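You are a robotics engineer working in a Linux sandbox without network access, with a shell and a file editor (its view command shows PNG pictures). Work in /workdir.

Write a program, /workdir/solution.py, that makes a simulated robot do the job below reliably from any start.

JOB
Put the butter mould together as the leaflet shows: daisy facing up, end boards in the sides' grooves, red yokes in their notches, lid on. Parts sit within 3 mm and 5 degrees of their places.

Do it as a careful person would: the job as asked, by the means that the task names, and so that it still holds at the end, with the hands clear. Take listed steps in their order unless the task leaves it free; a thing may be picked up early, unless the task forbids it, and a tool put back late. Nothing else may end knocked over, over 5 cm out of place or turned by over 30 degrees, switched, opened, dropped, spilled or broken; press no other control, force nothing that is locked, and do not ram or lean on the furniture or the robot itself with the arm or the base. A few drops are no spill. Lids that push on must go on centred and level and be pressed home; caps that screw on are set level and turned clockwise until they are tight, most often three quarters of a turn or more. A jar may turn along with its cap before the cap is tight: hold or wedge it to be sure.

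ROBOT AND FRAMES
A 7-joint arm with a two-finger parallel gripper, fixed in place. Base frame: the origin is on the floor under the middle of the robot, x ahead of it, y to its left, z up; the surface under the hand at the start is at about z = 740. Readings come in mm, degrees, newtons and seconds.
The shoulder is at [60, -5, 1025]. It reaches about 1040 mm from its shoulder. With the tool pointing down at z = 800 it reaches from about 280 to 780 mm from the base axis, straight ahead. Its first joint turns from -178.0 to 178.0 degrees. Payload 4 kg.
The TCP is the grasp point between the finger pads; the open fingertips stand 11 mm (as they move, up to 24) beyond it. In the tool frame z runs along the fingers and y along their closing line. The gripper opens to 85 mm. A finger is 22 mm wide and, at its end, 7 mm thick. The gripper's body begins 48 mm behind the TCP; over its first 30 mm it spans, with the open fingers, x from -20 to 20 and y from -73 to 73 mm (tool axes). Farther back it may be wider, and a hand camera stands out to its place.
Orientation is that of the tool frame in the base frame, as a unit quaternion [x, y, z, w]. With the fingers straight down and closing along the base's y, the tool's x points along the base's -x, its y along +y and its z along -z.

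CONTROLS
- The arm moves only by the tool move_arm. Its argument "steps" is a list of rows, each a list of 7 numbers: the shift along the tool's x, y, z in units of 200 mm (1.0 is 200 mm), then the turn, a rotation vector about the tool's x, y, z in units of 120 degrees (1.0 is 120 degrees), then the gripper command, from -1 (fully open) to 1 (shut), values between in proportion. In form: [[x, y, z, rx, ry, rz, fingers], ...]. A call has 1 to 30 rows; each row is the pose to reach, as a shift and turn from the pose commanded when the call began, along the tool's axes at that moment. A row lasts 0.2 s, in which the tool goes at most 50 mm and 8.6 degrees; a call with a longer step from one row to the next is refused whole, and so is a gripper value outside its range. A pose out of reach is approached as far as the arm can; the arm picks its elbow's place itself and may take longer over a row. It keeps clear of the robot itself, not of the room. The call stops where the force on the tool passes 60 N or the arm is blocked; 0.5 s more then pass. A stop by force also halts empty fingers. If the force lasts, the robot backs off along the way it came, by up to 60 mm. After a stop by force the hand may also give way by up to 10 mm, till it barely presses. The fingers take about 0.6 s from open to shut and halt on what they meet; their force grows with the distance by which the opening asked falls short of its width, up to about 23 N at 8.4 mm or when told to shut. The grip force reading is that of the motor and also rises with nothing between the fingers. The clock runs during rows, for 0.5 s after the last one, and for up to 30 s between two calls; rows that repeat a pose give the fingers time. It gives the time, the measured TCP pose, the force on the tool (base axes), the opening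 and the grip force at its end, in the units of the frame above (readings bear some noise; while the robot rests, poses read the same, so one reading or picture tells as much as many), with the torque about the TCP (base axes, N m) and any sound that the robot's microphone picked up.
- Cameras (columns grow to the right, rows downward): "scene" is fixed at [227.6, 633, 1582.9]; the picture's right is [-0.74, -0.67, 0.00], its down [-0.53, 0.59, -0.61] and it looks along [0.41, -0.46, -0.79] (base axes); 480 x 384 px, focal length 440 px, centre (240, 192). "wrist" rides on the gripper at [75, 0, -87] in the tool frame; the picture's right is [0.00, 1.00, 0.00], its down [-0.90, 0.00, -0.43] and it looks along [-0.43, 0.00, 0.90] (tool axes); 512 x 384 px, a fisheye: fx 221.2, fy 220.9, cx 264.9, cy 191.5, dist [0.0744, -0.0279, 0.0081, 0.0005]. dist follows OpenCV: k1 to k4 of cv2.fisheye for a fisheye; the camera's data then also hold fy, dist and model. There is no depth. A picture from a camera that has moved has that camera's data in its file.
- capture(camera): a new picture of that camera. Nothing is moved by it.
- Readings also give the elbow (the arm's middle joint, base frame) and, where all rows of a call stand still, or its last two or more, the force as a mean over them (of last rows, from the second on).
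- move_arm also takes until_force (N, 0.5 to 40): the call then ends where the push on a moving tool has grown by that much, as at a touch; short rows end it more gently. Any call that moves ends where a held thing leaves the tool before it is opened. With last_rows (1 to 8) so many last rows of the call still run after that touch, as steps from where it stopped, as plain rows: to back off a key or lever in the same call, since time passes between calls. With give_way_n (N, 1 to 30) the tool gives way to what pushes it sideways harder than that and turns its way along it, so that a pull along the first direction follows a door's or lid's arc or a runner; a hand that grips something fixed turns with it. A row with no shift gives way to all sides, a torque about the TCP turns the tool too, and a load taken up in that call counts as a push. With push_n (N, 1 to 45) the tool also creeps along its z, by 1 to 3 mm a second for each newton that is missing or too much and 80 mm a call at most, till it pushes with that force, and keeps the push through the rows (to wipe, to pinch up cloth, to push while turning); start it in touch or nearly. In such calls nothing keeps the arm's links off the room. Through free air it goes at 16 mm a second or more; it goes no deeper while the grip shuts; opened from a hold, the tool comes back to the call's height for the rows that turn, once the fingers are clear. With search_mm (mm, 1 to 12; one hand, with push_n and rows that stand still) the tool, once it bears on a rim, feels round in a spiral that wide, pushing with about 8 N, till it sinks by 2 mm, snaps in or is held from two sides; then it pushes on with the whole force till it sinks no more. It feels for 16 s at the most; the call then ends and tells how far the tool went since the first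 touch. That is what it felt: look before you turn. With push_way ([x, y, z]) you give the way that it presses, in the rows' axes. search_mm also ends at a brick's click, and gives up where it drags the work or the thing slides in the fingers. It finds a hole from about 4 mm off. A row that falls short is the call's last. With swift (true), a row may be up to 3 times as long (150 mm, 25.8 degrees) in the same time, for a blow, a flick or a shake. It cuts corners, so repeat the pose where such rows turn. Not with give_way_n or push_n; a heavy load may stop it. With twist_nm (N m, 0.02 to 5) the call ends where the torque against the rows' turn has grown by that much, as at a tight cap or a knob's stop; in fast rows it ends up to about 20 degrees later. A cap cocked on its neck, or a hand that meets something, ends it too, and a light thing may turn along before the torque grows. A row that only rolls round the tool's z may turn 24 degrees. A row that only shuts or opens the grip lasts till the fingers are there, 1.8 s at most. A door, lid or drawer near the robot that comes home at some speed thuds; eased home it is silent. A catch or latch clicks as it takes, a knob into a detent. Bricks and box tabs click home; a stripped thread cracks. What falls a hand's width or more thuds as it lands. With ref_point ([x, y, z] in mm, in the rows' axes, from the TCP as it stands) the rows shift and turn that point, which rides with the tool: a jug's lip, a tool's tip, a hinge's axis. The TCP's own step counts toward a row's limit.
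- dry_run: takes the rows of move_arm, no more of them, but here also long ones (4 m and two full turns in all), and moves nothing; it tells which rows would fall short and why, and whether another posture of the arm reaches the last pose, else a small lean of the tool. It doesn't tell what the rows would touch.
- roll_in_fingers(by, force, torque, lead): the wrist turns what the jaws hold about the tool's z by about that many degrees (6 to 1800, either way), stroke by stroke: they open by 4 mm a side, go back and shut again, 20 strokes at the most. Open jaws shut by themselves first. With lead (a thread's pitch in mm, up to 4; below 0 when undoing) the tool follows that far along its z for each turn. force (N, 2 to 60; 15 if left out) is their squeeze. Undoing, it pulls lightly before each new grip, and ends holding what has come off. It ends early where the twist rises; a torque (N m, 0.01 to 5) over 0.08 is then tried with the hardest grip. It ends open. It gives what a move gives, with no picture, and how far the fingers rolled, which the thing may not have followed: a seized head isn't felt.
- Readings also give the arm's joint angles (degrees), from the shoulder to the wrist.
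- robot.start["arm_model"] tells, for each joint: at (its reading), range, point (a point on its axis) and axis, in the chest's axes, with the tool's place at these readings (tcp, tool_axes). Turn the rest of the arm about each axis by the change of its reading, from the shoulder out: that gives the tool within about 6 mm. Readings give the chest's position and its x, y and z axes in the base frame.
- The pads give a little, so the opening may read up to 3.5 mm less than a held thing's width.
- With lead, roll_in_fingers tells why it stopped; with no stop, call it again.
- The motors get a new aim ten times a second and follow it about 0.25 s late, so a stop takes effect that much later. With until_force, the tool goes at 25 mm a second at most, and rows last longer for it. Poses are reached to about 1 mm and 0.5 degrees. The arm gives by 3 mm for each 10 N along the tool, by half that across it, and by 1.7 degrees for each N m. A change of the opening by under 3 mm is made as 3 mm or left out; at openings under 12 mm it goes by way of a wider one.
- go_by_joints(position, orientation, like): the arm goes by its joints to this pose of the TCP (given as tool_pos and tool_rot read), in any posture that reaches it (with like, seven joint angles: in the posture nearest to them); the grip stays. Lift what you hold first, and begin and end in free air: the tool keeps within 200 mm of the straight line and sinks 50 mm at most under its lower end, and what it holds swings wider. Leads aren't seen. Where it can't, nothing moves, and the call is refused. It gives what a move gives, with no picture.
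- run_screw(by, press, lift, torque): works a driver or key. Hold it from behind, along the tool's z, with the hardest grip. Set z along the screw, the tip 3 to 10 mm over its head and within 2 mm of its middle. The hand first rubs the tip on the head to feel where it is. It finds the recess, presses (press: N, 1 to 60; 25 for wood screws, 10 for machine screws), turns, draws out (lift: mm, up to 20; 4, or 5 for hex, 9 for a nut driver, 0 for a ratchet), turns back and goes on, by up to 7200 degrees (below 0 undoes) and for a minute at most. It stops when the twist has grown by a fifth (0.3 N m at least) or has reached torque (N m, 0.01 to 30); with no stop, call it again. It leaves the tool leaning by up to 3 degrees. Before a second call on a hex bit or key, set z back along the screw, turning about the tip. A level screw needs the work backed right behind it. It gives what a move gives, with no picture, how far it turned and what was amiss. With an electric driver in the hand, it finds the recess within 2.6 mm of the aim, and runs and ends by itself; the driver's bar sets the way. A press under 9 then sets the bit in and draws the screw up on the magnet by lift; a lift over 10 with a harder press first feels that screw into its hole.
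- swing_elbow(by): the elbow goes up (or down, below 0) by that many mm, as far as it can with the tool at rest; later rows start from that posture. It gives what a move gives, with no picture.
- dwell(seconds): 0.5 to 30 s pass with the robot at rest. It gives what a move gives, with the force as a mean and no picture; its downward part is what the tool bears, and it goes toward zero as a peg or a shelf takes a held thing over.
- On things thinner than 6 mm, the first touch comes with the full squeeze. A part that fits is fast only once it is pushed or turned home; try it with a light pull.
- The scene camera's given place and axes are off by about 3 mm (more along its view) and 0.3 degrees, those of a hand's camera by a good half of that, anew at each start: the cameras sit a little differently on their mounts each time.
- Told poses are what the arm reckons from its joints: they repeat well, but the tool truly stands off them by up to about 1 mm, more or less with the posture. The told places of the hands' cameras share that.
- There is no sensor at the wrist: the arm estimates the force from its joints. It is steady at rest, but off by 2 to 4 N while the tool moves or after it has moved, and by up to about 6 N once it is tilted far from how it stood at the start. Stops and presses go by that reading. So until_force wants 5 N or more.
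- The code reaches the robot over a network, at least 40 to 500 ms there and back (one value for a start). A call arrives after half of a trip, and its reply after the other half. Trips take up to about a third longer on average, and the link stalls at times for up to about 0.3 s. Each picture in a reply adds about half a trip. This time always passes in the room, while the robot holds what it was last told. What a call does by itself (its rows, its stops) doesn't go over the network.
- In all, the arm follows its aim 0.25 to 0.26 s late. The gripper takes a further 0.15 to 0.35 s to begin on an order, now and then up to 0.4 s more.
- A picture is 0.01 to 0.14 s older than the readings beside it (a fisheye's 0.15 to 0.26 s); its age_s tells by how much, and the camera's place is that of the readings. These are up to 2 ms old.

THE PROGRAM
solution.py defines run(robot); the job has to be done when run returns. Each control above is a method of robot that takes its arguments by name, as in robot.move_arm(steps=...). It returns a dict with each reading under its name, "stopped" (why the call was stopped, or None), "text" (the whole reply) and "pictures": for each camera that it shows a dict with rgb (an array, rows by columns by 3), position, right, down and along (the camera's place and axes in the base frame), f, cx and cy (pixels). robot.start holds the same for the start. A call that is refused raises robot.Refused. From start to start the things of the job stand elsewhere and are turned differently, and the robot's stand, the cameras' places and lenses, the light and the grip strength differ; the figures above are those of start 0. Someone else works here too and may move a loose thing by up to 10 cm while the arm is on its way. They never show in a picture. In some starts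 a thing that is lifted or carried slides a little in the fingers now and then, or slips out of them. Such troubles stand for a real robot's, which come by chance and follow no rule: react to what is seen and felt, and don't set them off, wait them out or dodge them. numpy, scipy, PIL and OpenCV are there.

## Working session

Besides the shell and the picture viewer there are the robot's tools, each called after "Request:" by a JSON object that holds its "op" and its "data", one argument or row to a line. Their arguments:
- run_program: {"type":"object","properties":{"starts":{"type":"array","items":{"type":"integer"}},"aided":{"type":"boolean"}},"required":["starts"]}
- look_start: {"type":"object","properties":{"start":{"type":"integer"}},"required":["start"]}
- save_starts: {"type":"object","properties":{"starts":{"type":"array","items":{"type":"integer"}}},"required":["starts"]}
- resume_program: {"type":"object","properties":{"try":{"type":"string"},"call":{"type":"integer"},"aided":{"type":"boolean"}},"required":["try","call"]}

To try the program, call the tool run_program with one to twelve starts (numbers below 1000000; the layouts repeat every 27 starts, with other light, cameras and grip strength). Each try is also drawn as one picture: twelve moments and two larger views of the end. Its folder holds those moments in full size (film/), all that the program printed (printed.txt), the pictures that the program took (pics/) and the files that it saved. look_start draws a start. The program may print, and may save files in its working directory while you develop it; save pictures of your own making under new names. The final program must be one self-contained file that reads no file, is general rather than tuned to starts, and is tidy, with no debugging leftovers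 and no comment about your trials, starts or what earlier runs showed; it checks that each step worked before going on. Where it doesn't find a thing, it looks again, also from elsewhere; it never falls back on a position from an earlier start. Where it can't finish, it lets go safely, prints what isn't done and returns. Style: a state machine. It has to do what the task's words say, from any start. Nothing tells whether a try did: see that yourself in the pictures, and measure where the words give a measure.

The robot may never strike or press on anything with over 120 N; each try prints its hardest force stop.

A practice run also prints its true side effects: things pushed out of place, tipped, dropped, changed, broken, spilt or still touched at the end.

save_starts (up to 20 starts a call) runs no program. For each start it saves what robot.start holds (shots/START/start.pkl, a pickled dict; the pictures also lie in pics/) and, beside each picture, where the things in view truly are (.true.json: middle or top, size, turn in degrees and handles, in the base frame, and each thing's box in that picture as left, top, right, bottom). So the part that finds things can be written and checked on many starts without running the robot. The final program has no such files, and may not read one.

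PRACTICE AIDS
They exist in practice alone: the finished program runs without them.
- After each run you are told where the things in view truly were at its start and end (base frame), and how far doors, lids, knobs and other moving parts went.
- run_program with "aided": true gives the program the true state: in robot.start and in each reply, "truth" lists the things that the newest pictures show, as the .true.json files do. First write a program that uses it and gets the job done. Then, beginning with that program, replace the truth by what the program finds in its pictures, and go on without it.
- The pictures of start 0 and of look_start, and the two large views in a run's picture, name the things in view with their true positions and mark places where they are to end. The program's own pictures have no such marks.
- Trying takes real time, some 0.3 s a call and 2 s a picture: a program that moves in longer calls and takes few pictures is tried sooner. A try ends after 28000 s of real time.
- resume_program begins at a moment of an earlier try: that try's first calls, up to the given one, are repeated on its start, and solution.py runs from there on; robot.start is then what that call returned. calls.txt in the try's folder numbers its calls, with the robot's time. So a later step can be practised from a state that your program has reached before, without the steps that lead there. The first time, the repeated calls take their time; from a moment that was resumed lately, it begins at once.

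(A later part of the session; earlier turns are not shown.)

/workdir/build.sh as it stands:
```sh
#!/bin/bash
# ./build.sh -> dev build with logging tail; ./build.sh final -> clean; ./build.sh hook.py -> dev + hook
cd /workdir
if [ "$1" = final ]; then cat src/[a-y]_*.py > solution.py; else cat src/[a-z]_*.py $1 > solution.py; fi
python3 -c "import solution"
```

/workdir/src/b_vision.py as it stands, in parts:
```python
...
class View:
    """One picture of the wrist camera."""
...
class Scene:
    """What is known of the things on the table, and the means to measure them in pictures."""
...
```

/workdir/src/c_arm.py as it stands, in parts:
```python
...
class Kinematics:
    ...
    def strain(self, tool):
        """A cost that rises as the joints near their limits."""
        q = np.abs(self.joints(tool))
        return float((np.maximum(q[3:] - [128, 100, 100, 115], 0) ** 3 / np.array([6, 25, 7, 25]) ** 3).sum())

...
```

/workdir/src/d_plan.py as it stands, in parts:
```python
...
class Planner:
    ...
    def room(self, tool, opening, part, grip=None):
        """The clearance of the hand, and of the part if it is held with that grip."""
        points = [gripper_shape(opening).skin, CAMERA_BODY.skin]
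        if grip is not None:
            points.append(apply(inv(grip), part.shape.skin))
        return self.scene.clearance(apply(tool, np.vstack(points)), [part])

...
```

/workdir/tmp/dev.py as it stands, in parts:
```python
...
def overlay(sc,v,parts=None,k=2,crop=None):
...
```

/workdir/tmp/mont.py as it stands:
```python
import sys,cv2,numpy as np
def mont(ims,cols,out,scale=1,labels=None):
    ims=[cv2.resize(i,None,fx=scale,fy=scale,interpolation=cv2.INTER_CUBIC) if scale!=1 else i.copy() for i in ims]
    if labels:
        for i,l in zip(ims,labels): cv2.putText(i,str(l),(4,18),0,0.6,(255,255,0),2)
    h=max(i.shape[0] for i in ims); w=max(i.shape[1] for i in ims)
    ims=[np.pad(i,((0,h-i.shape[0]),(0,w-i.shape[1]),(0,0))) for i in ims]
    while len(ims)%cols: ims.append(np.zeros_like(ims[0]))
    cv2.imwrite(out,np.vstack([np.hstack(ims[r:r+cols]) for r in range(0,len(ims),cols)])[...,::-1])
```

```bash
cd /workdir && cat src/e_job.py src/z_tail.py tmp/dev.py
```

```text
# ---------------------------------------------------------------- the job

SEEN = 0.5
ORDER = (DAISY, SIDE, END, YOKE, LID)
# Places to look from: bearing and distance from the shoulder, and the tool's outward tilt.
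LOOKOUTS = ((50, 420, 0), (12, 420, 0), (-25, 420, 0), (-24, 640, 18), (10, 640, 18), (42, 640, 18))
FEELING = [(r * np.cos(a), r * np.sin(a)) for r, n in ((1.1, 6), (2.1, 10))
           for a in np.pi / 2 + np.arange(n) * 2 * np.pi / n]


class Assembly:
    """The state machine. Each state is a method that returns the next state, or None at the end."""

    def __init__(self, robot):
        self.robot = robot
        self.arm, self.kinematics, self.scene = Arm(robot), Kinematics(robot.start), Scene()
        self.planner = Planner(self.scene, self.kinematics)
        self.seats = {}
        self.plan = None
        self.grip = None
        self.troubles = 0

    def run(self):
        state = self.begin
        while state:
            try:
                state = state()
            except (Trouble, self.robot.Refused) as trouble:
                print(f'{state.__name__}: {trouble}')
                self.troubles += 1
                state = None

    # ------------------------------------------------------------ means

    def look(self):
        picture = self.robot.capture(camera='wrist')['pictures']['wrist']
        if self.grip is not None:
            self.plan.part.pose = self.arm.pose @ inv(self.grip)
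        return View(picture, self.arm.pose, self.arm.opening, self.scene.mount)

    def check_hold(self):
        if self.grip is not None and abs(self.arm.opening - KINDS[self.plan.part.shape].width + 1) > 4:
            raise Trouble(f'the {self.plan.part.name} is not between the fingers')

    def move(self, goal, step=15.0, **options):
        arrived = self.arm.line(goal, step, **options)
        self.check_hold()
        if not arrived:
            raise Trouble(f'the arm stopped short ({self.arm.reading["stopped"]})')

    def travel(self, goal):
        """Goes to a pose in free air by the lowest arc that clears everything."""
        arm, kinematics = self.arm, self.kinematics
        part = self.plan.part if self.grip is not None else None
        lowest = min(arm.aim[2, 3], goal[2, 3])
        wanted = min([20] + [self.planner.room(T, arm.opening, part, self.grip) - 2 for T in (arm.aim, goal)])
        best_cost, best = np.inf, None
        for rise, bow in itertools.product((15, 40, 70, 100, 140, 190), (0, 70, 150)):
            cost = rise / 100 + bow / 300
            if cost >= best_cost:
                continue
            path = kinematics.arc(arm.aim, goal, arm.reading['joint angles'][6], lowest + rise, bow)
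            away = [min(norm((T - end)[:2, 3]) + gap(T, end)[1] for end in (arm.aim, goal)) for T in path]
            cost += max(min(wanted + a, 20) - min(self.planner.room(T, arm.opening, part, self.grip), 20)
                        for T, a in zip(path, away)).clip(0) + max(kinematics.strain(T) for T in path)
            if cost < best_cost:
                best_cost, best = cost, path
        arrived = arm.follow(best + [goal])
        self.check_hold()
        if not arrived:
            raise Trouble(f'the arm stopped on its way ({arm.reading["stopped"]})')

    def lookout(self, bearing, distance, tilt):
        foot = shift(*self.kinematics.shoulder[:2]) @ turn('z', bearing)
        return foot @ shift(distance, 0, TABLE + 260) @ turn('y', -tilt) @ HALF_TURN @ DOWN

    def look_round(self, point, turns, distance):
        """Views of a point from several sides."""
        views = []
        for yaw in sorted(turns, reverse=self.arm.reading['joint angles'][6] > 0):
            facing = turn('z', heading(point - self.kinematics.shoulder) + 180 + yaw)
            self.travel(self.kinematics.within_reach(pose(point) @ facing @ shift(-5, 0, distance) @ DOWN, spare=25))
            views.append(self.look())
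        return views

    def fit_mould(self, view):
        """Measures the base with all that sits in it, then the play of each board."""
        scene = self.scene
        group = scene.group(scene.base)
        if scene.fit_resting(group, [view], 4) < SEEN:
            raise Trouble('the mould is not where it was')
        boards = [p for p in group if p.shape in (SIDE, END)]
        if boards:
            scene.refine([Body([p], (0.25, 0.25, 0.1, 0.05, 0.05, 0.15)) for p in boards], [view], (2, 1.5, 1.5))

    def fit_held(self, view):
        """Measures how the part lies in the fingers, which leave it free to slide and swing in their plane."""
        part, scene = self.plan.part, self.scene
        pads = shift(z=fingertip(KINDS[part.shape].width) - 8)
        twist = 4 if part.shape is LID else 0.4
        believed, best, best_pose = part.pose, 0.0, part.pose
        for slide, swing in ((5, 4), (16, 15), (25, 40)):
            part.pose = believed
            body = Body([part], (9, 0.6, 9, 0.2, 15, twist), part.pose @ self.plan.grip @ pads, view.tool @ pads)
            scene.search(body, [view], (slide, 0.8, slide, 0, swing, twist))
            scene.refine([body], [view], (3, 2.5, 2, 1.5, 1.5))
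            support = scene.support([part], [view])
            if support > best + 0.02:
                best, best_pose = support, part.pose
            if best > 0.8:
                break
        part.pose = best_pose
        if best < 0.4:
            raise Trouble(f'the {part.name} cannot be made out in the fingers')
        self.grip = inv(part.pose) @ view.tool

    def sight(self):
        """Measures the held part and the mould in one picture; gives the part's seat."""
        view = self.look()
        self.fit_held(view)
        self.fit_mould(view)
        return self.seat_pose()

    def seat_pose(self):
        return self.planner.seat_pose(self.plan.part.shape, self.plan.seat, self.plan.flip)

    def over(self, seat, height):
        """The tool's pose that holds the part this high over the seat."""
        return self.planner.tool_to_seat(self.plan.part.shape, seat, self.grip, height)

    def sink(self, seat, push_to, enough):
        """Pushes the part down, feeling round where it bears on a rim; gives the seat at which it went in."""
        for dx, dy in [(0, 0)] + FEELING:
            tried = seat @ shift(dx, dy)
            self.move(self.over(tried, push_to), 2.2, touching=True)
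            if self.arm.pose[2, 3] < self.over(tried, enough)[2, 3]:
                return tried
        return None

    def misfit(self, part, seat):
        """How far any corner of the part is from where it belongs: along the table, and in height."""
        corners = np.array(list(itertools.product(*zip(part.shape.low, part.shape.high))))
        off = apply(inv(seat) @ part.pose, corners) - corners
        return norm(off[:, :2], axis=1).max(), np.abs(off[:, 2]).max()

    # ------------------------------------------------------------ states

    def begin(self):
        first = self.lookout(*LOOKOUTS[1])
        self.arm.take_posture(first, self.kinematics.joints(first))
        return self.survey

    def survey(self):
        scene, views = self.scene, []
        for place in LOOKOUTS:
            goal = self.lookout(*place)
            self.arm.follow(self.kinematics.arc(self.arm.aim, goal, self.arm.reading['joint angles'][6], 0, 0) + [goal])
            views.append(self.look())
        carving = Carving(views)
        for root in scene.parts:
            if root.holder is None:
                found = locate(scene, root, views, carving) > SEEN
                for part in scene.group(root):
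                    part.found = found
        scene.backdrop = Backdrop(carving, [p for p in scene.parts if p.found])
        if not all(p.found for p in scene.parts):
            raise Trouble('not found: ' + ', '.join(p.name for p in scene.parts if not p.found))
        for side in scene.sides:
            scene.face_grooves(side, views)
        self.views = views
        return self.calibrate

    def calibrate(self):
        """Finds how the wrist camera sits on its mount, from views of the parts from all round."""
        scene = self.scene

        def adjust(views, reaches):
            scene.refine([Body([p], (5, 5, 0.3, 0.05, 0.05, 5), prior=levelled(p.pose)) for p in scene.parts],
                         views, reaches, calibrate=True)

        adjust(self.views, (3, 2, 1.5))
        adjust(self.views + self.look_round(scene.base.middle, (-105, 0, 105), 125), (6, 5, 4, 3, 2, 2, 1.5, 1.5))
        return self.choose

    def choose(self):
        for shape in ORDER:
            parts = [p for p in self.scene.parts if p.shape is shape]
            loose = [p for p in parts if p not in self.seats]
            if loose:
                taken = [self.seats.get(p) for p in parts]
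                self.plan = self.planner.choose(loose, [s for s in KINDS[shape].seats if s not in taken])
                return self.pick
        return self.finish

    def pick(self):
        plan, part, arm = self.plan, self.plan.part, self.arm
        depth = part.shape.high[2] - KINDS[part.shape].low
        arm.set_fingers(plan.opening)
        self.travel(self.kinematics.within_reach(shift(z=depth + 22) @ self.planner.tool_to_pick(part, plan.grip)))
        view = self.look()
        if self.scene.fit_resting([part], [view]) < SEEN:
            raise Trouble(f'the {part.name} is not where it was')
        tool = self.planner.tool_to_pick(part, plan.grip)
        self.move(self.kinematics.within_reach(shift(z=depth + 6) @ tool, spare=4))
        self.move(tool, 5, until_force=12)
        arm.set_fingers(0)
        self.grip, part.holder = plan.grip, None
        self.check_hold()
        self.move(self.kinematics.within_reach(shift(z=20) @ tool, spare=4), 6)
        return self.carry

    def carry(self):
        hover = self.over(self.seat_pose(), KINDS[self.plan.part.shape].gates[0] + HOVER + 9 * (self.plan.part.shape is SIDE))
        self.travel(self.kinematics.within_reach(hover, spare=4))
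        return self.insert

    def insert(self):
        part = self.plan.part
        gates = KINDS[part.shape].gates
        shy = shift(y=-1.2 if part.shape is SIDE else 0)
        for _ in range(3):
            seat = self.sight()
            self.move(self.over(seat @ shy, max(gates[0] + 4, (inv(seat) @ part.pose)[2, 3] - 4)), 5)
            self.move(self.over(seat @ shy, gates[0] + 4), 5)
            seat = self.sight()
            for gate in gates:
                if seat is not None:
                    self.move(self.over(seat, gate + 1.5), 4, touching=gate != gates[0], until_force=15)
                    seat = self.sink(seat, gate - 3.5, gate - 2.2)
            if seat is not None and self.sink(seat, -2, 0.9) is not None:
                sideways, high = self.misfit(part, self.sight())
                if sideways < 2.5 and high < 1.8:
                    return self.release
            self.move(self.over(self.seat_pose(), gates[0] + 8), 5)
        raise Trouble(f'the {part.name} does not go in')

    def release(self):
        part, arm = self.plan.part, self.arm
        kind = KINDS[part.shape]
        self.move(shift(z=0.3) @ arm.pose, touching=True)
        self.grip = None
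        arm.set_fingers(kind.width + 7)
        clear = shift(z=part.shape.high[2] - kind.low + 20) @ arm.aim
        self.move(self.kinematics.within_reach(clear, spare=4), 8)
        view = self.look()
        self.fit_mould(view)
        body = Body([part], (2, 2, 1, 0.3, 1, 2))
        self.scene.search(body, [view], (2, 2, 2, 0, 1, 2))
        self.scene.refine([body], [view])
        sideways, high = self.misfit(part, self.seat_pose())
        if self.scene.support([part], [view]) < 0.4 or sideways > 2.8 or high > 2:
            raise Trouble(f'the {part.name} does not sit in its place')
        part.holder, self.seats[part] = self.scene.base, self.plan.seat
        return self.choose

    def finish(self):
        self.travel(self.lookout(*LOOKOUTS[1]))
        print('The butter mould is assembled.')
        return None


def run(robot):
    Assembly(robot).run()


# ---- development logging
import pickle as _pk, time as _time, traceback as _tb
np.set_printoptions(precision=1, suppress=True, linewidth=200)
_L=[]; _S={}; _G={'n':0,'pic':None}
def _log(*a): _L.append('%3d '%_G['n']+' '.join(str(round(x,2)) if isinstance(x,float) else str(x) for x in a))
def _wrap(cls,name,after=None,before=None):
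    f=getattr(cls,name,None)
    if f is None: return
    def g(self,*a,**k):
        if before: before(self,*a,**k)
        r=f(self,*a,**k)
        if after: after(self,r,*a,**k)
        return r
    g.__name__=name; setattr(cls,name,g)
class _Rob:
    def __init__(s,r): s.r=r; s.start=r.start; s.Refused=r.Refused
    def __getattr__(s,n):
        f=getattr(s.r,n)
        def g(**k):
            _snap(); _G['n']+=1; r=f(**k)
            if n=='capture':
                _G['pic']=_G['n']; _G['truth']=r.get('truth')
            else: _log('   .',n[:4],len(k.get('steps',[])),r['t'],r['tool_pos'],'F',r['wrist_force'],'w',r['gripper_width'],'q',np.round(r['joint angles']).astype(int),r['stopped'] or '',*[f'{a}={b}' for a,b in r.items() if 'sound' in a or 'hear' in a or 'short' in a])
            return r
        return g
def _snap():
    j=_G.get('job')
    if j and _G['pic']:
        _S[_G['pic']]=dict(poses=[p.pose.copy() for p in j.scene.parts],found=[p.found for p in j.scene.parts],holder=[j.scene.parts.index(p.holder) if p.holder else None for p in j.scene.parts],mount=j.scene.mount,tool=j.arm.pose,opening=j.arm.opening,grip=j.grip,plan=j.plan and (j.scene.parts.index(j.plan.part),j.plan.seat,j.plan.flip,j.plan.grip),truth=_G.get('truth'),state=_G.get('state')); _G['pic']=None
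def _st(n):
    def b(s,*a): _snap(); _G['state']=n; _log('STATE',n,'cpu',round(_time.process_time()))
    return b
for _n in 'begin survey calibrate choose pick carry insert release finish recover inspect give_up put_down right tip_over check'.split(): _wrap(Assembly,_n,before=_st(_n))
def _plan(s,p,*a):
    k=s.kinematics; t=s.tool_to_pick(p.part,p.grip); sp=s.seat_pose(p.part.shape,p.seat,p.flip); u=s.tool_to_seat(p.part.shape,sp,p.grip,KINDS[p.part.shape].gates[0])
    _log('PLAN',p.part.name,p.part.middle,p.seat,'cost',float(p.cost),'lean',round(np.degrees(np.arcsin(p.grip[2,0]))),'x',round(p.grip[0,3]),'open',p.opening,'roll',float(gap(t,p.part.pose@p.grip)[1]),float(gap(u,sp@p.grip)[1]),'j7',round(k.joints(t)[6]),round(k.joints(u)[6]))
_wrap(Planner,'choose',_plan)
_wrap(Scene,'fit_resting',lambda s,r,parts,views,*a,**k:_log('  rest',parts[0].name,len(parts),r,parts[0].pose[:3,3],float(heading(parts[0].pose[:3,0]))))
_wrap(Assembly,'fit_held',lambda s,r,v:_log('  held',s.scene.support([s.plan.part],[v]),to_vector(shift(z=-16)@inv(s.grip)@s.plan.grip@shift(z=16))))
_wrap(Assembly,'sight',lambda s,r:_log('  sight',to_vector(inv(r)@s.plan.part.pose)))
_wrap(Assembly,'sink',lambda s,r,seat,to,*a:_log('  SINK',to,None if r is None else (inv(seat)@r)[:2,3],'at',float(s.arm.pose[2,3]-s.over(seat,0)[2,3]),'F',s.arm.reading['wrist_force']))
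_wrap(Assembly,'misfit',lambda s,r,p,seat:_log('  MISFIT',p.name,np.array(r),to_vector(inv(seat)@p.pose)))
_wrap(Assembly,'calibrate',lambda s,r:_log('  mount',to_vector(s.scene.mount).round(2).tolist()))
_print=print
def print(*a): _log('PRINT',*a); _print(*a)
def run(robot):
    try:
        _G['job']=j=Assembly(_Rob(robot))
        if 'HOOK' in globals(): HOOK(j)
        j.run()
    except Exception:
        print(_tb.format_exc()[-900:])
    finally:
        _snap(); open('log.txt','w').write('\n'.join(_L)+'\n'); _pk.dump(_S,open('snaps.pkl','wb'))
import sys,glob,pickle,json,types,numpy as np,cv2
sys.path.insert(0,'/workdir/tmp')
from mont import mont
np.set_printoptions(precision=2,suppress=True,linewidth=170)
exec(''.join(open(f).read() for f in sorted(glob.glob('/workdir/src/[a-y]_*.py'))),globals())
def overlay(sc,v,parts=None,k=2,crop=None):
    im=v.image.clip(0,255).astype(np.uint8); im[~v.clear]=im[~v.clear]//2+[0,30,30]
    im=cv2.resize(im,None,fx=k,fy=k,interpolation=cv2.INTER_CUBIC)
    for p in parts or [p for p in sc.parts if p.found]:
        e=sc.edges([p],v)
        if not len(e.uv): continue
        o,m=v.find_edges(e.uv,e.normal,1.5)
        for q,a,b in zip(e.uv,o,m): cv2.circle(im,tuple(np.round((q*k+(k-1)/2)*8).astype(int)),7,(0,255,0) if abs(a)<1 and b>7 else (255,0,255),-1,cv2.LINE_AA,3)
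    return im if crop is None else im[int(crop[0]*k):int(crop[1]*k),int(crop[2]*k):int(crop[3]*k)]
def toolof(r): return pose(r['tool_pos'],Rotation.from_quat(r['tool_rot']).as_matrix())
```

```bash
cd /workdir && python3 - <<'E'
import re
s=open('src/e_job.py').read()
s=s.replace("""            cost += max(min(wanted + a, 20) - min(self.planner.room(T, arm.opening, part, self.grip), 20)
                        for T, a in zip(path, away)).clip(0) + max(kinematics.strain(T) for T in path)
""","""            tight = [min(wanted + a, 20) - self.planner.room(T, arm.opening, part, self.grip) for T, a in zip(path, away)]
            cost += max(0, *tight) + max(kinematics.strain(T) for T in path)
""")
open('src/e_job.py','w').write(s)
E
./build.sh; ls runs
```

```text
002_start1
004_start0
005_start0
006_start11
006_start15
006_start2
006_start21
006_start26
006_start8
007_start0
008_start0
009_start1
```

Request:
{"op": "run_program", "data": {
  "starts": [1],
  "aided": true
}}

```text
start 1: the program ran to its end; ended at 264 s after 148 calls; force stops 0; side effects: mould end0 is still touched; picture: runs/010_start1/film.png
truly, at the start (base frame, mm): mould base middle [429.0, 203.0, 756.0], turned -44.0 degrees; daisy plate middle [438.0, -18.0, 747.0], turned 61.0 degrees; grooved side middle [635.0, 395.0, 776.0], turned -69.0 degrees; end board middle [669.0, 18.0, 771.0], turned -57.0 degrees; locking yoke middle [453.0, 401.0, 761.0], turned -111.0 degrees; grooved side middle [691.0, 416.0, 776.0], turned -69.0 degrees; end board middle [715.0, 48.0, 771.0], turned -57.0 degrees; locking yoke middle [558.0, 444.0, 761.0], turned -94.0 degrees; mould lid middle [678.0, -167.0, 764.0], turned 173.0 degrees; narrow drying stand middle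 [692.0, 33.0, 748.0], turned -57.0 degrees
truly, at the end (base frame, mm): mould base middle [429.0, 203.0, 756.0], turned -44.0 degrees; daisy plate middle [430.0, 203.0, 771.0], turned 136.0 degrees; grooved side middle [401.0, 172.0, 787.0], turned -44.0 degrees; end board middle [382.0, 238.0, 858.0], turned 47.0 degrees; locking yoke middle [453.0, 401.0, 761.0], turned -111.0 degrees; grooved side middle [456.0, 231.0, 786.0], turned 136.0 degrees; end board middle [715.0, 48.0, 771.0], turned -57.0 degrees; locking yoke middle [558.0, 444.0, 761.0], turned -94.0 degrees; mould lid middle [678.0, -167.0, 764.0], turned 173.0 degrees; wide drying stand middle [663.0, 405.0, 748.0], turned -69.0 degrees; narrow drying stand middle [692.0, 33.0, 748.0], turned -57.0 degrees
insert: the mould is not where it was
```

```bash
cd /workdir && grep -v '^ *[0-9]* *\. ' runs/010_start1/log.txt | cut -c1-170
```

```text
  0 STATE begin cpu 0
  1 STATE survey cpu 0
 13   rest base 1 0.9 [431.9 203.1 741.7] 135.83
 13   rest base 1 0.66 [442.4 192.9 741.7] 135.82
 13   rest base 1 0.55 [419.7 215.  741.5] 135.87
 13   rest wide stand 3 0.71 [665.5 405.8 742.4] 110.95
 13   rest wide stand 3 0.44 [660.9 418.5 740.8] 110.93
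 13   rest wide stand 3 0.42 [670.4 393.4 740.7] 110.86
 13   rest lid 1 0.26 [426.2 -20.8 739.3] 61.36
 13   rest lid 1 0.79 [ 679.7 -168.9  742.8] 173.21
 13   rest lid 1 0.23 [699.8  44.6 739.8] 38.13
 13   rest daisy plate 1 0.85 [440.9 -18.7 741.5] 60.41
 13   rest daisy plate 1 0.29 [697.4  35.1 740.4] 32.28
 13   rest daisy plate 1 0.48 [428.4 -40.3 740.7] 60.4
 13   rest narrow stand 3 0.72 [694.   32.3 741.6] 122.69
 13   rest narrow stand 3 0.34 [648.3   2.5 741.2] 123.05
 13   rest narrow stand 3 0.4 [740.3  61.8 741.4] 121.6
 13   rest yoke 1 0.77 [455.2 401.6 740.7] 69.25
 13   rest yoke 1 0.9 [560.3 444.5 741.5] 86.58
 13   rest yoke 1 0.4 [450.2 390.6 739.9] 68.83
 13   rest yoke 1 0.77 [455.2 401.6 740.7] 69.25
 13   rest yoke 1 0.42 [450.7 390.5 740.5] 68.39
 13   rest yoke 1 0.43 [458.7 413.7 739.6] 69.04
 13 STATE calibrate cpu 16
 19   mount [-0.08, 1.47, 1.81, 0.01, -0.05, -0.13]
 19 STATE choose cpu 18
 19 PLAN daisy plate [439.  -18.1 748.6] (0, 0, 23, 0) cost 0.0 lean 0 x 0 open 69.6 roll 0.0 0.0 j7 63 107
 19 STATE pick cpu 18
 22   rest daisy plate 1 0.88 [438.7 -17.7 742.3] 60.61
 26 STATE carry cpu 19
 27 STATE insert cpu 19
 28   held 0.98 [-0.6  0.5 -0.3  0.  -0.5 -0.1]
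 28   rest base 1 0.98 [429.9 203.1 742.6] 135.89
 28   sight [ 0.2  0.3 18.3  0.2  0.5  0.2]
 31   held 0.98 [-0.1  0.2 -0.2  0.  -0.4 -0.1]
 31   rest base 1 0.99 [429.7 203.2 742.7] 135.94
 31   sight [ 0.5  0.  10.8  0.2 -0.2  0.2]
 33   SINK 3.5 [-0.  0.] at 3.25 F [0.0, -0.5, 0.2]
 34   SINK -2 [-0.  0.] at 0.85 F [-0.6, -0.3, 5.3]
 35   held 0.99 [-0.2  0.1 -0.   0.  -0.6 -0.1]
 35   rest base 1 0.99 [429.7 203.1 742.5] 135.98
 35   sight [-0.1 -0.4  0.9 -0.1  0.4  0.2]
 35   MISFIT daisy plate [0.6 1.2] [-0.1 -0.4  0.9 -0.1  0.4  0.2]
 35 STATE release cpu 19
 39   rest base 1 0.97 [429.6 203.3 742.5] 135.99
 39   MISFIT daisy plate [0.6 1. ] [-0.2 -0.4  0.9 -0.1  0.1  0.2]
 39 STATE choose cpu 20
 39 PLAN side [635.6 394.9 777.7] (0, 34, 14, 180) cost 0.0 lean 0 x 0 open 28 roll 0.0 0.0 j7 -103 -71
 39 STATE pick cpu 20
 43   rest side 1 0.99 [635.4 394.2 747.7] -68.99
 47 STATE carry cpu 20
 48 STATE insert cpu 20
 49   held 0.69 [-0.3  0.1  0.5 -0.   0.5 -0.1]
 49   rest base 2 0.87 [429.8 203.  742.4] 136.01
 49   sight [-0.5 -0.4 28.1  0.3 -0.6  0. ]
 52   held 0.91 [-0.2  0.   0.5 -0.   0.5  0. ]
 52   rest base 2 0.91 [429.7 202.8 742.6] 135.98
 52   sight [-0.1 -0.7 12.4  0.1 -0.2 -0.1]
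 54   SINK 5.5 [0. 0.] at 5.33 F [0.4, -0.2, -1.0]
 55   SINK -2 [0. 0.] at 0.63 F [-2.1, -0.5, 6.2]
 56   held 0.77 [ 0.3 -0.1  1.8 -0.1  2.3  0. ]
 56   rest base 2 0.93 [429.9 202.8 742.6] 136.0
 56   sight [ 1.8  0.5 -0.6 -0.2 -1.8 -0.1]
 56   MISFIT side [2.  3.7] [ 1.8  0.5 -0.6 -0.2 -1.8 -0.1]
 58   held 0.84 [-0.1  0.2  1.7 -0.1  2.1 -0. ]
 58   rest base 2 0.91 [429.6 202.9 742.2] 135.96
 58   sight [-0.3  0.  17.   0.1  0.2 -0. ]
 61   held 0.81 [ 0.1  0.2  1.6 -0.1  2.4  0.1]
 61   rest base 2 0.92 [429.8 202.9 742.3] 135.94
 61   sight [ 0.5 -0.6 13.   0.1 -0.1 -0.1]
 63   SINK 5.5 [0. 0.] at 5.01 F [-0.6, 0.0, -1.2]
 64   SINK -2 [0. 0.] at -0.69 F [-0.6, -1.2, 3.2]
 65   held 0.82 [ 0.1  0.2  0.1 -0.   2.6 -0. ]
 65   rest base 2 0.95 [429.7 202.8 742.4] 136.0
 65   sight [-0.   0.4  0.7  0.2 -0.3 -0.1]
 65   MISFIT side [0.5 1.2] [-0.   0.4  0.7  0.2 -0.3 -0.1]
 65 STATE release cpu 22
 69   rest base 2 0.89 [429.8 202.5 742.2] 135.96
 69   MISFIT side [0.6 1. ] [-0.5  0.4  1.   0.1  0.  -0. ]
 69 STATE choose cpu 22
 69 PLAN side [691.5 416.5 777.7] (0, -34, 14, 0) cost 5.61 lean 24 x 5 open 28 roll 2.11 0.0 j7 90 -119
 69 STATE pick cpu 22
 73   rest side 1 0.72 [691.8 415.5 747.8] -68.86
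 77 STATE carry cpu 23
 79 STATE insert cpu 23
 80   held 0.75 [-0.5 -0.   4.1 -0.   2.8 -0. ]
 80   rest base 3 0.87 [429.2 203.4 742.6] 135.99
 80   sight [-4.6  0.7 26.1  0.2  2.9 -0.3]
 83   held 0.89 [-0.1  0.2  1.8 -0.   1.6 -0. ]
 83   rest base 3 0.92 [429.1 203.2 742.8] 135.95
 83   sight [ 1.7 -0.7 15.   0.1 -1.2  0.2]
 85   SINK 5.5 [-0.  0.] at 5.34 F [-0.8, -0.6, -1.1]
 86   SINK -2 [-0.  0.] at -0.86 F [-0.3, -0.6, 0.7]
 87   held 0.86 [-0.1  0.1  2.8  0.   2.4  0.1]
 87   rest base 3 0.89 [429.  203.4 742.7] 135.9
 87   sight [-1.3 -0.7 -1.6 -0.2  1.3 -0.2]
 87   MISFIT side [1.7 3.8] [-1.3 -0.7 -1.6 -0.2  1.3 -0.2]
 89   held 0.82 [ 0.3  0.2  0.4 -0.   1.5  0. ]
 89   rest base 3 0.89 [429.  203.  742.5] 135.88
 89   sight [ 2.5  0.  19.9  0.1 -1.  -0.1]
 92   held 0.84 [-0.  -0.   1.6 -0.   2.   0.1]
 92   rest base 3 0.9 [429.  203.4 742.4] 135.87
 92   sight [-0.9 -1.2 12.1 -0.1  0.5 -0.1]
 94   SINK 5.5 [-0.  0.] at 5.11 F [-2.0, 0.2, -1.1]
 98   SINK -2 [-1.  -0.6] at -1.19 F [-2.4, -0.6, 3.2]
 99   held 0.88 [ 0.6  0.5  1.3 -0.   2.9  0. ]
 99   rest base 3 0.92 [428.9 203.1 742.6] 135.94
 99   sight [-0.7 -0.5 -0.9 -0.1  1.   0.1]
 99   MISFIT side [1.  2.5] [-0.7 -0.5 -0.9 -0.1  1.   0.1]
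101   held 0.83 [ 0.4 -0.   0.8 -0.1  2.7  0.2]
101   rest base 3 0.88 [429.3 203.2 742.4] 135.92
101   sight [ 0.8 -0.6 17.3 -0.2 -0.1  0.1]
104   held 0.83 [ 0.5  0.1  0.1 -0.   2.4  0.1]
104   rest base 3 0.9 [429.3 203.2 742.4] 135.89
104   sight [ 0.7 -0.9 13.8 -0.2 -0.3  0.2]
106   SINK 5.5 [-0.  0.] at 5.75 F [-0.8, -0.1, -2.8]
107   SINK -2 [-0.  0.] at 0.45 F [-1.5, -0.4, 3.3]
108   held 0.87 [ 0.2  0.   0.8 -0.   2.9 -0. ]
108   rest base 3 0.91 [429.  203.3 742.4] 135.92
108   sight [-0.5 -0.3 -0.3  0.2  0.7 -0.2]
108   MISFIT side [0.9 1.4] [-0.5 -0.3 -0.3  0.2  0.7 -0.2]
108 STATE release cpu 25
112   rest base 3 0.87 [429.3 203.3 742.3] 135.91
112   MISFIT side [0.5 1.7] [-0.5  0.1 -0.2  0.3  0.9 -0.1]
112 STATE choose cpu 25
112 PLAN end board [669.1  17.7 773.1] (58, 0, 23, 90) cost 0.0 lean 0 x 0 open 24 roll 0.0 0.0 j7 -59 9
112 STATE pick cpu 25
115   rest end board 1 0.93 [668.9  17.8 747.6] 122.6
119 STATE carry cpu 26
120 STATE insert cpu 26
121   held 0.97 [ 0.1  0.3 -0.9  0.  -0.6  0.1]
121   rest base 4 0.83 [430.  203.1 742.6] 136.07
121   sight [ 1.2 -0.3 62.6  0.1 -0.7 -0.3]
124   held 0.83 [ 3.   0.3 -4.4  0.1  2.4  0. ]
124   rest base 4 0.82 [429.9 203.3 742.8] 136.07
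124   sight [-4.2 -0.2 58.   0.2  3.   0.2]
127   SINK 47.5 [-0.   1.1] at 48.68 F [-1.9, 1.0, 5.4]
129   SINK 9.5 [-0.  0.] at 9.98 F [-0.1, 2.9, 3.0]
146   SINK -2 None at 3.38 F [-2.3, 2.3, 14.8]
148   held 0.58 [ 21.5   0.2   6.3   0.  -10.   -0.1]
148   rest base 4 0.39 [429.7 202.8 742.6] 136.06
148 PRINT insert: the mould is not where it was
```

View /workdir/runs/010_start1/film.png

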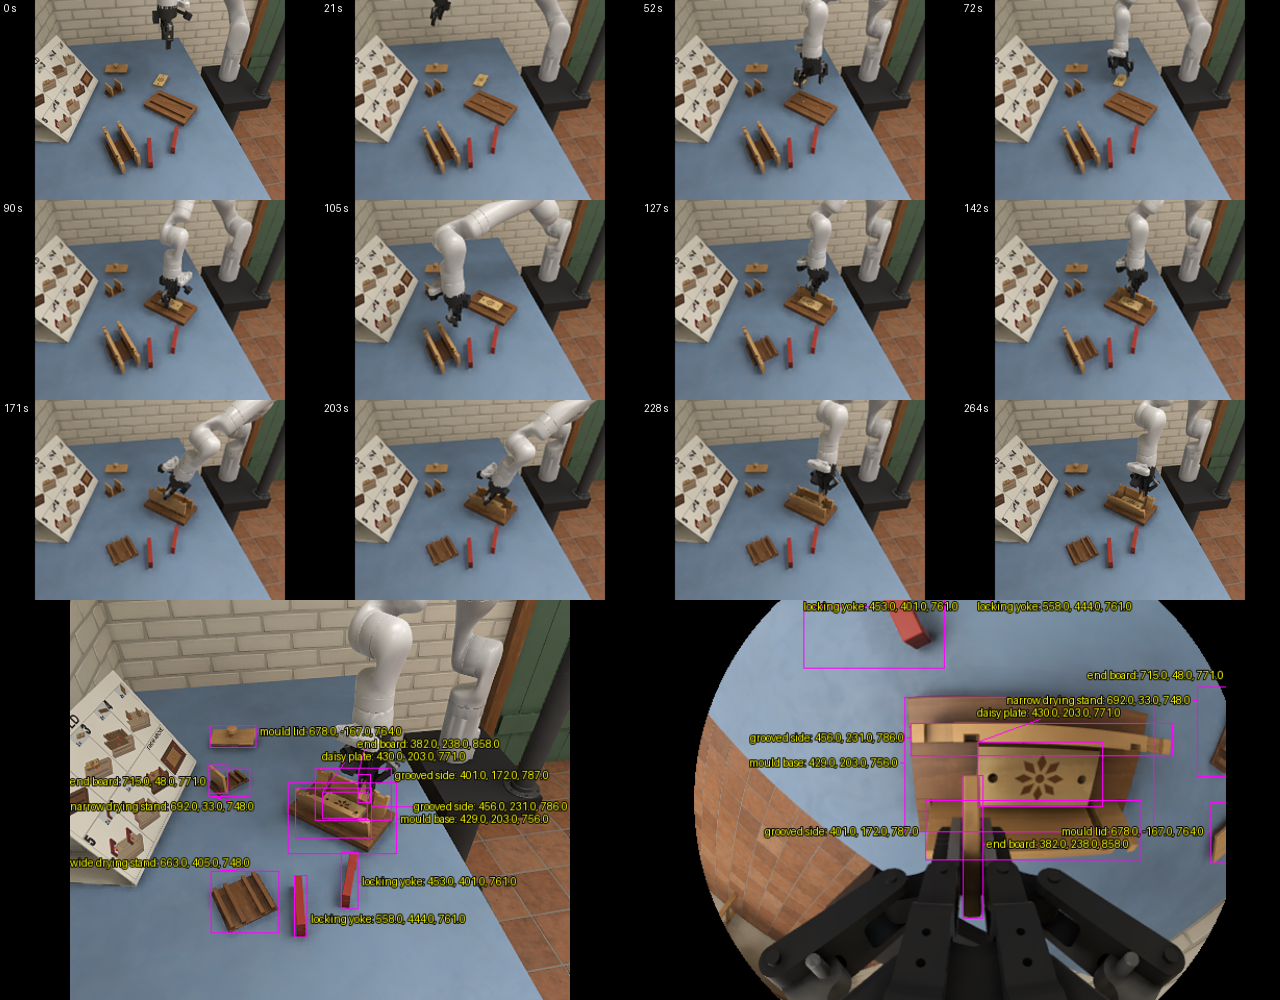

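```bash
cd /workdir && cat >> tmp/dev.py <<'E'
def load(run,n):
    """scene and view as they were after the fits on picture n"""
    d=glob.glob(f'/workdir/runs/{run}*')[0]; S=pickle.load(open(d+'/snaps.pkl','rb'))[n]
    pic=json.load(open(f'{d}/pics/{n:03d}_wrist.json')); pic['rgb']=cv2.imread(f'{d}/pics/{n:03d}_wrist.png')[...,::-1]
    sc=Scene(); sc.mount=S['mount']
    for p,T,f,h in zip(sc.parts,S['poses'],S['found'],S['holder']): p.pose,p.found,p.holder=T,f,None if h is None else sc.parts[h]
    return sc,View(pic,S['tool'],S['opening'],sc.mount),S
def snaps(run): return pickle.load(open(glob.glob(f'/workdir/runs/{run}*')[0]+'/snaps.pkl','rb'))
E
cat > tmp/show.py <<'E'
from dev import *
run=sys.argv[1]; ns=[int(a) for a in sys.argv[2].split(',')]; k=float(sys.argv[3]) if len(sys.argv)>3 else 2
crop=[int(a) for a in sys.argv[4].split(',')] if len(sys.argv)>4 else None
ims=[]
for n in ns:
    sc,v,S=load(run,n); ims.append(overlay(sc,v,None,k,crop))
mont(ims,min(len(ims),max(1,int(1500//ims[0].shape[1]))),'/workdir/tmp/o.png',1,[str(n) for n in ns])
E
cat tmp/mont.py; ls runs/010_start1/pics | head -80 | tr '\n' ' '; cat runs/010_start1/pics/121_wrist.json; cd tmp; python3 show.py 010_start1 121,124,148,56 2.4 20,320,120,420
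```

```text
import sys,cv2,numpy as np
def mont(ims,cols,out,scale=1,labels=None):
    ims=[cv2.resize(i,None,fx=scale,fy=scale,interpolation=cv2.INTER_CUBIC) if scale!=1 else i.copy() for i in ims]
    if labels:
        for i,l in zip(ims,labels): cv2.putText(i,str(l),(4,18),0,0.6,(255,255,0),2)
    h=max(i.shape[0] for i in ims); w=max(i.shape[1] for i in ims)
    ims=[np.pad(i,((0,h-i.shape[0]),(0,w-i.shape[1]),(0,0))) for i in ims]
    while len(ims)%cols: ims.append(np.zeros_like(ims[0]))
    cv2.imwrite(out,np.vstack([np.hstack(ims[r:r+cols]) for r in range(0,len(ims),cols)])[...,::-1])
000_scene.json 000_scene.png 000_wrist.json 000_wrist.png 004_wrist.json 004_wrist.png 007_wrist.json 007_wrist.png 009_wrist.json 009_wrist.png 012_wrist.json 012_wrist.png 014_wrist.json 014_wrist.png 017_wrist.json 017_wrist.png 020_wrist.json 020_wrist.png 023_wrist.json 023_wrist.png 026_wrist.json 026_wrist.png 030_wrist.json 030_wrist.png 038_wrist.json 038_wrist.png 041_wrist.json 041_wrist.png 046_wrist.json 046_wrist.png 051_wrist.json 051_wrist.png 056_wrist.json 056_wrist.png 064_wrist.json 064_wrist.png 067_wrist.json 067_wrist.png 072_wrist.json 072_wrist.png 074_wrist.json 074_wrist.png 078_wrist.json 078_wrist.png 082_wrist.json 082_wrist.png 087_wrist.json 087_wrist.png 092_wrist.json 092_wrist.png 101_wrist.json 101_wrist.png 104_wrist.json 104_wrist.png 108_wrist.json 108_wrist.png 111_wrist.json 111_wrist.png 114_wrist.json 114_wrist.png 122_wrist.json 122_wrist.png 124_wrist.json 124_wrist.png 127_wrist.json 127_wrist.png 132_wrist.json 132_wrist.png 136_wrist.json 136_wrist.png 140_wrist.json 140_wrist.png 147_wrist.json 147_wrist.png 150_wrist.json 150_wrist.png 176_wrist.json 176_wrist.png cat: runs/010_start1/pics/121_wrist.json: No such file or directory
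Traceback (most recent call last):
  File "/workdir/tmp/show.py", line 6, in <module>
    sc,v,S=load(run,n); ims.append(overlay(sc,v,None,k,crop))
           ~~~~^^^^^^^
  File "/workdir/tmp/dev.py", line 19, in load
    pic=json.load(open(f'{d}/pics/{n:03d}_wrist.json')); pic['rgb']=cv2.imread(f'{d}/pics/{n:03d}_wrist.png')[...,::-1]
                  ~~~~^^^^^^^^^^^^^^^^^^^^^^^^^^^^^^^^
FileNotFoundError: [Errno 2] No such file or directory: '/workdir/runs/010_start1/pics/121_wrist.json'
```

View /workdir/tmp/o.png

```text
The path /workdir/tmp/o.png does not exist. Please provide a valid path.
```

```bash
cd /workdir && head -12 runs/010_start1/calls.txt | cut -c1-200; tail -3 runs/010_start1/calls.txt | cut -c1-200; cat runs/010_start1/pics/176_wrist.json; python3 - <<'E'
s=open('/workdir/tmp/dev.py').read()
s=s.replace("""S=pickle.load(open(d+'/snaps.pkl','rb'))[n]
    pic=json.load(open(f'{d}/pics/{n:03d}_wrist.json')); pic['rgb']=cv2.imread(f'{d}/pics/{n:03d}_wrist.png')[...,::-1]""","""A=pickle.load(open(d+'/snaps.pkl','rb')); S=A[n]
    f=sorted(glob.glob(d+'/pics/*_wrist.png'),key=lambda f:int(f.split('/')[-1].split('_')[0]))[-len(A):][sorted(A).index(n)]
    pic=json.load(open(f[:-3]+'json')); pic['rgb']=cv2.imread(f)[...,::-1]; S['pic']=pic""")
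open('/workdir/tmp/dev.py','w').write(s)
E
cd tmp; python3 show.py 010_start1 121,124,148,56 2.4 20,320,120,420
```

```text
1 7.8 s go_by_joints
2 11.0 s move_arm
3 11.2 s capture
4 14.5 s move_arm
5 14.7 s capture
6 18.0 s move_arm
7 18.2 s capture
8 21.0 s move_arm
9 21.2 s capture
10 25.2 s move_arm
11 25.4 s capture
12 29.2 s move_arm
146 259.8 s move_arm
147 263.4 s move_arm
148 263.6 s capture
{"position": [437.9, 298.7, 957.2], "right": [0.7238, -0.69, 0.0038], "down": [-0.612, -0.6394, 0.4653], "along": [-0.3187, -0.3391, -0.8851], "f": 221.2, "cx": 264.9, "cy": 191.5, "fy": 220.9, "dist": [0.0744, -0.0279, 0.0081, 0.0005], "model": "fisheye", "age_s": 0.222}
```

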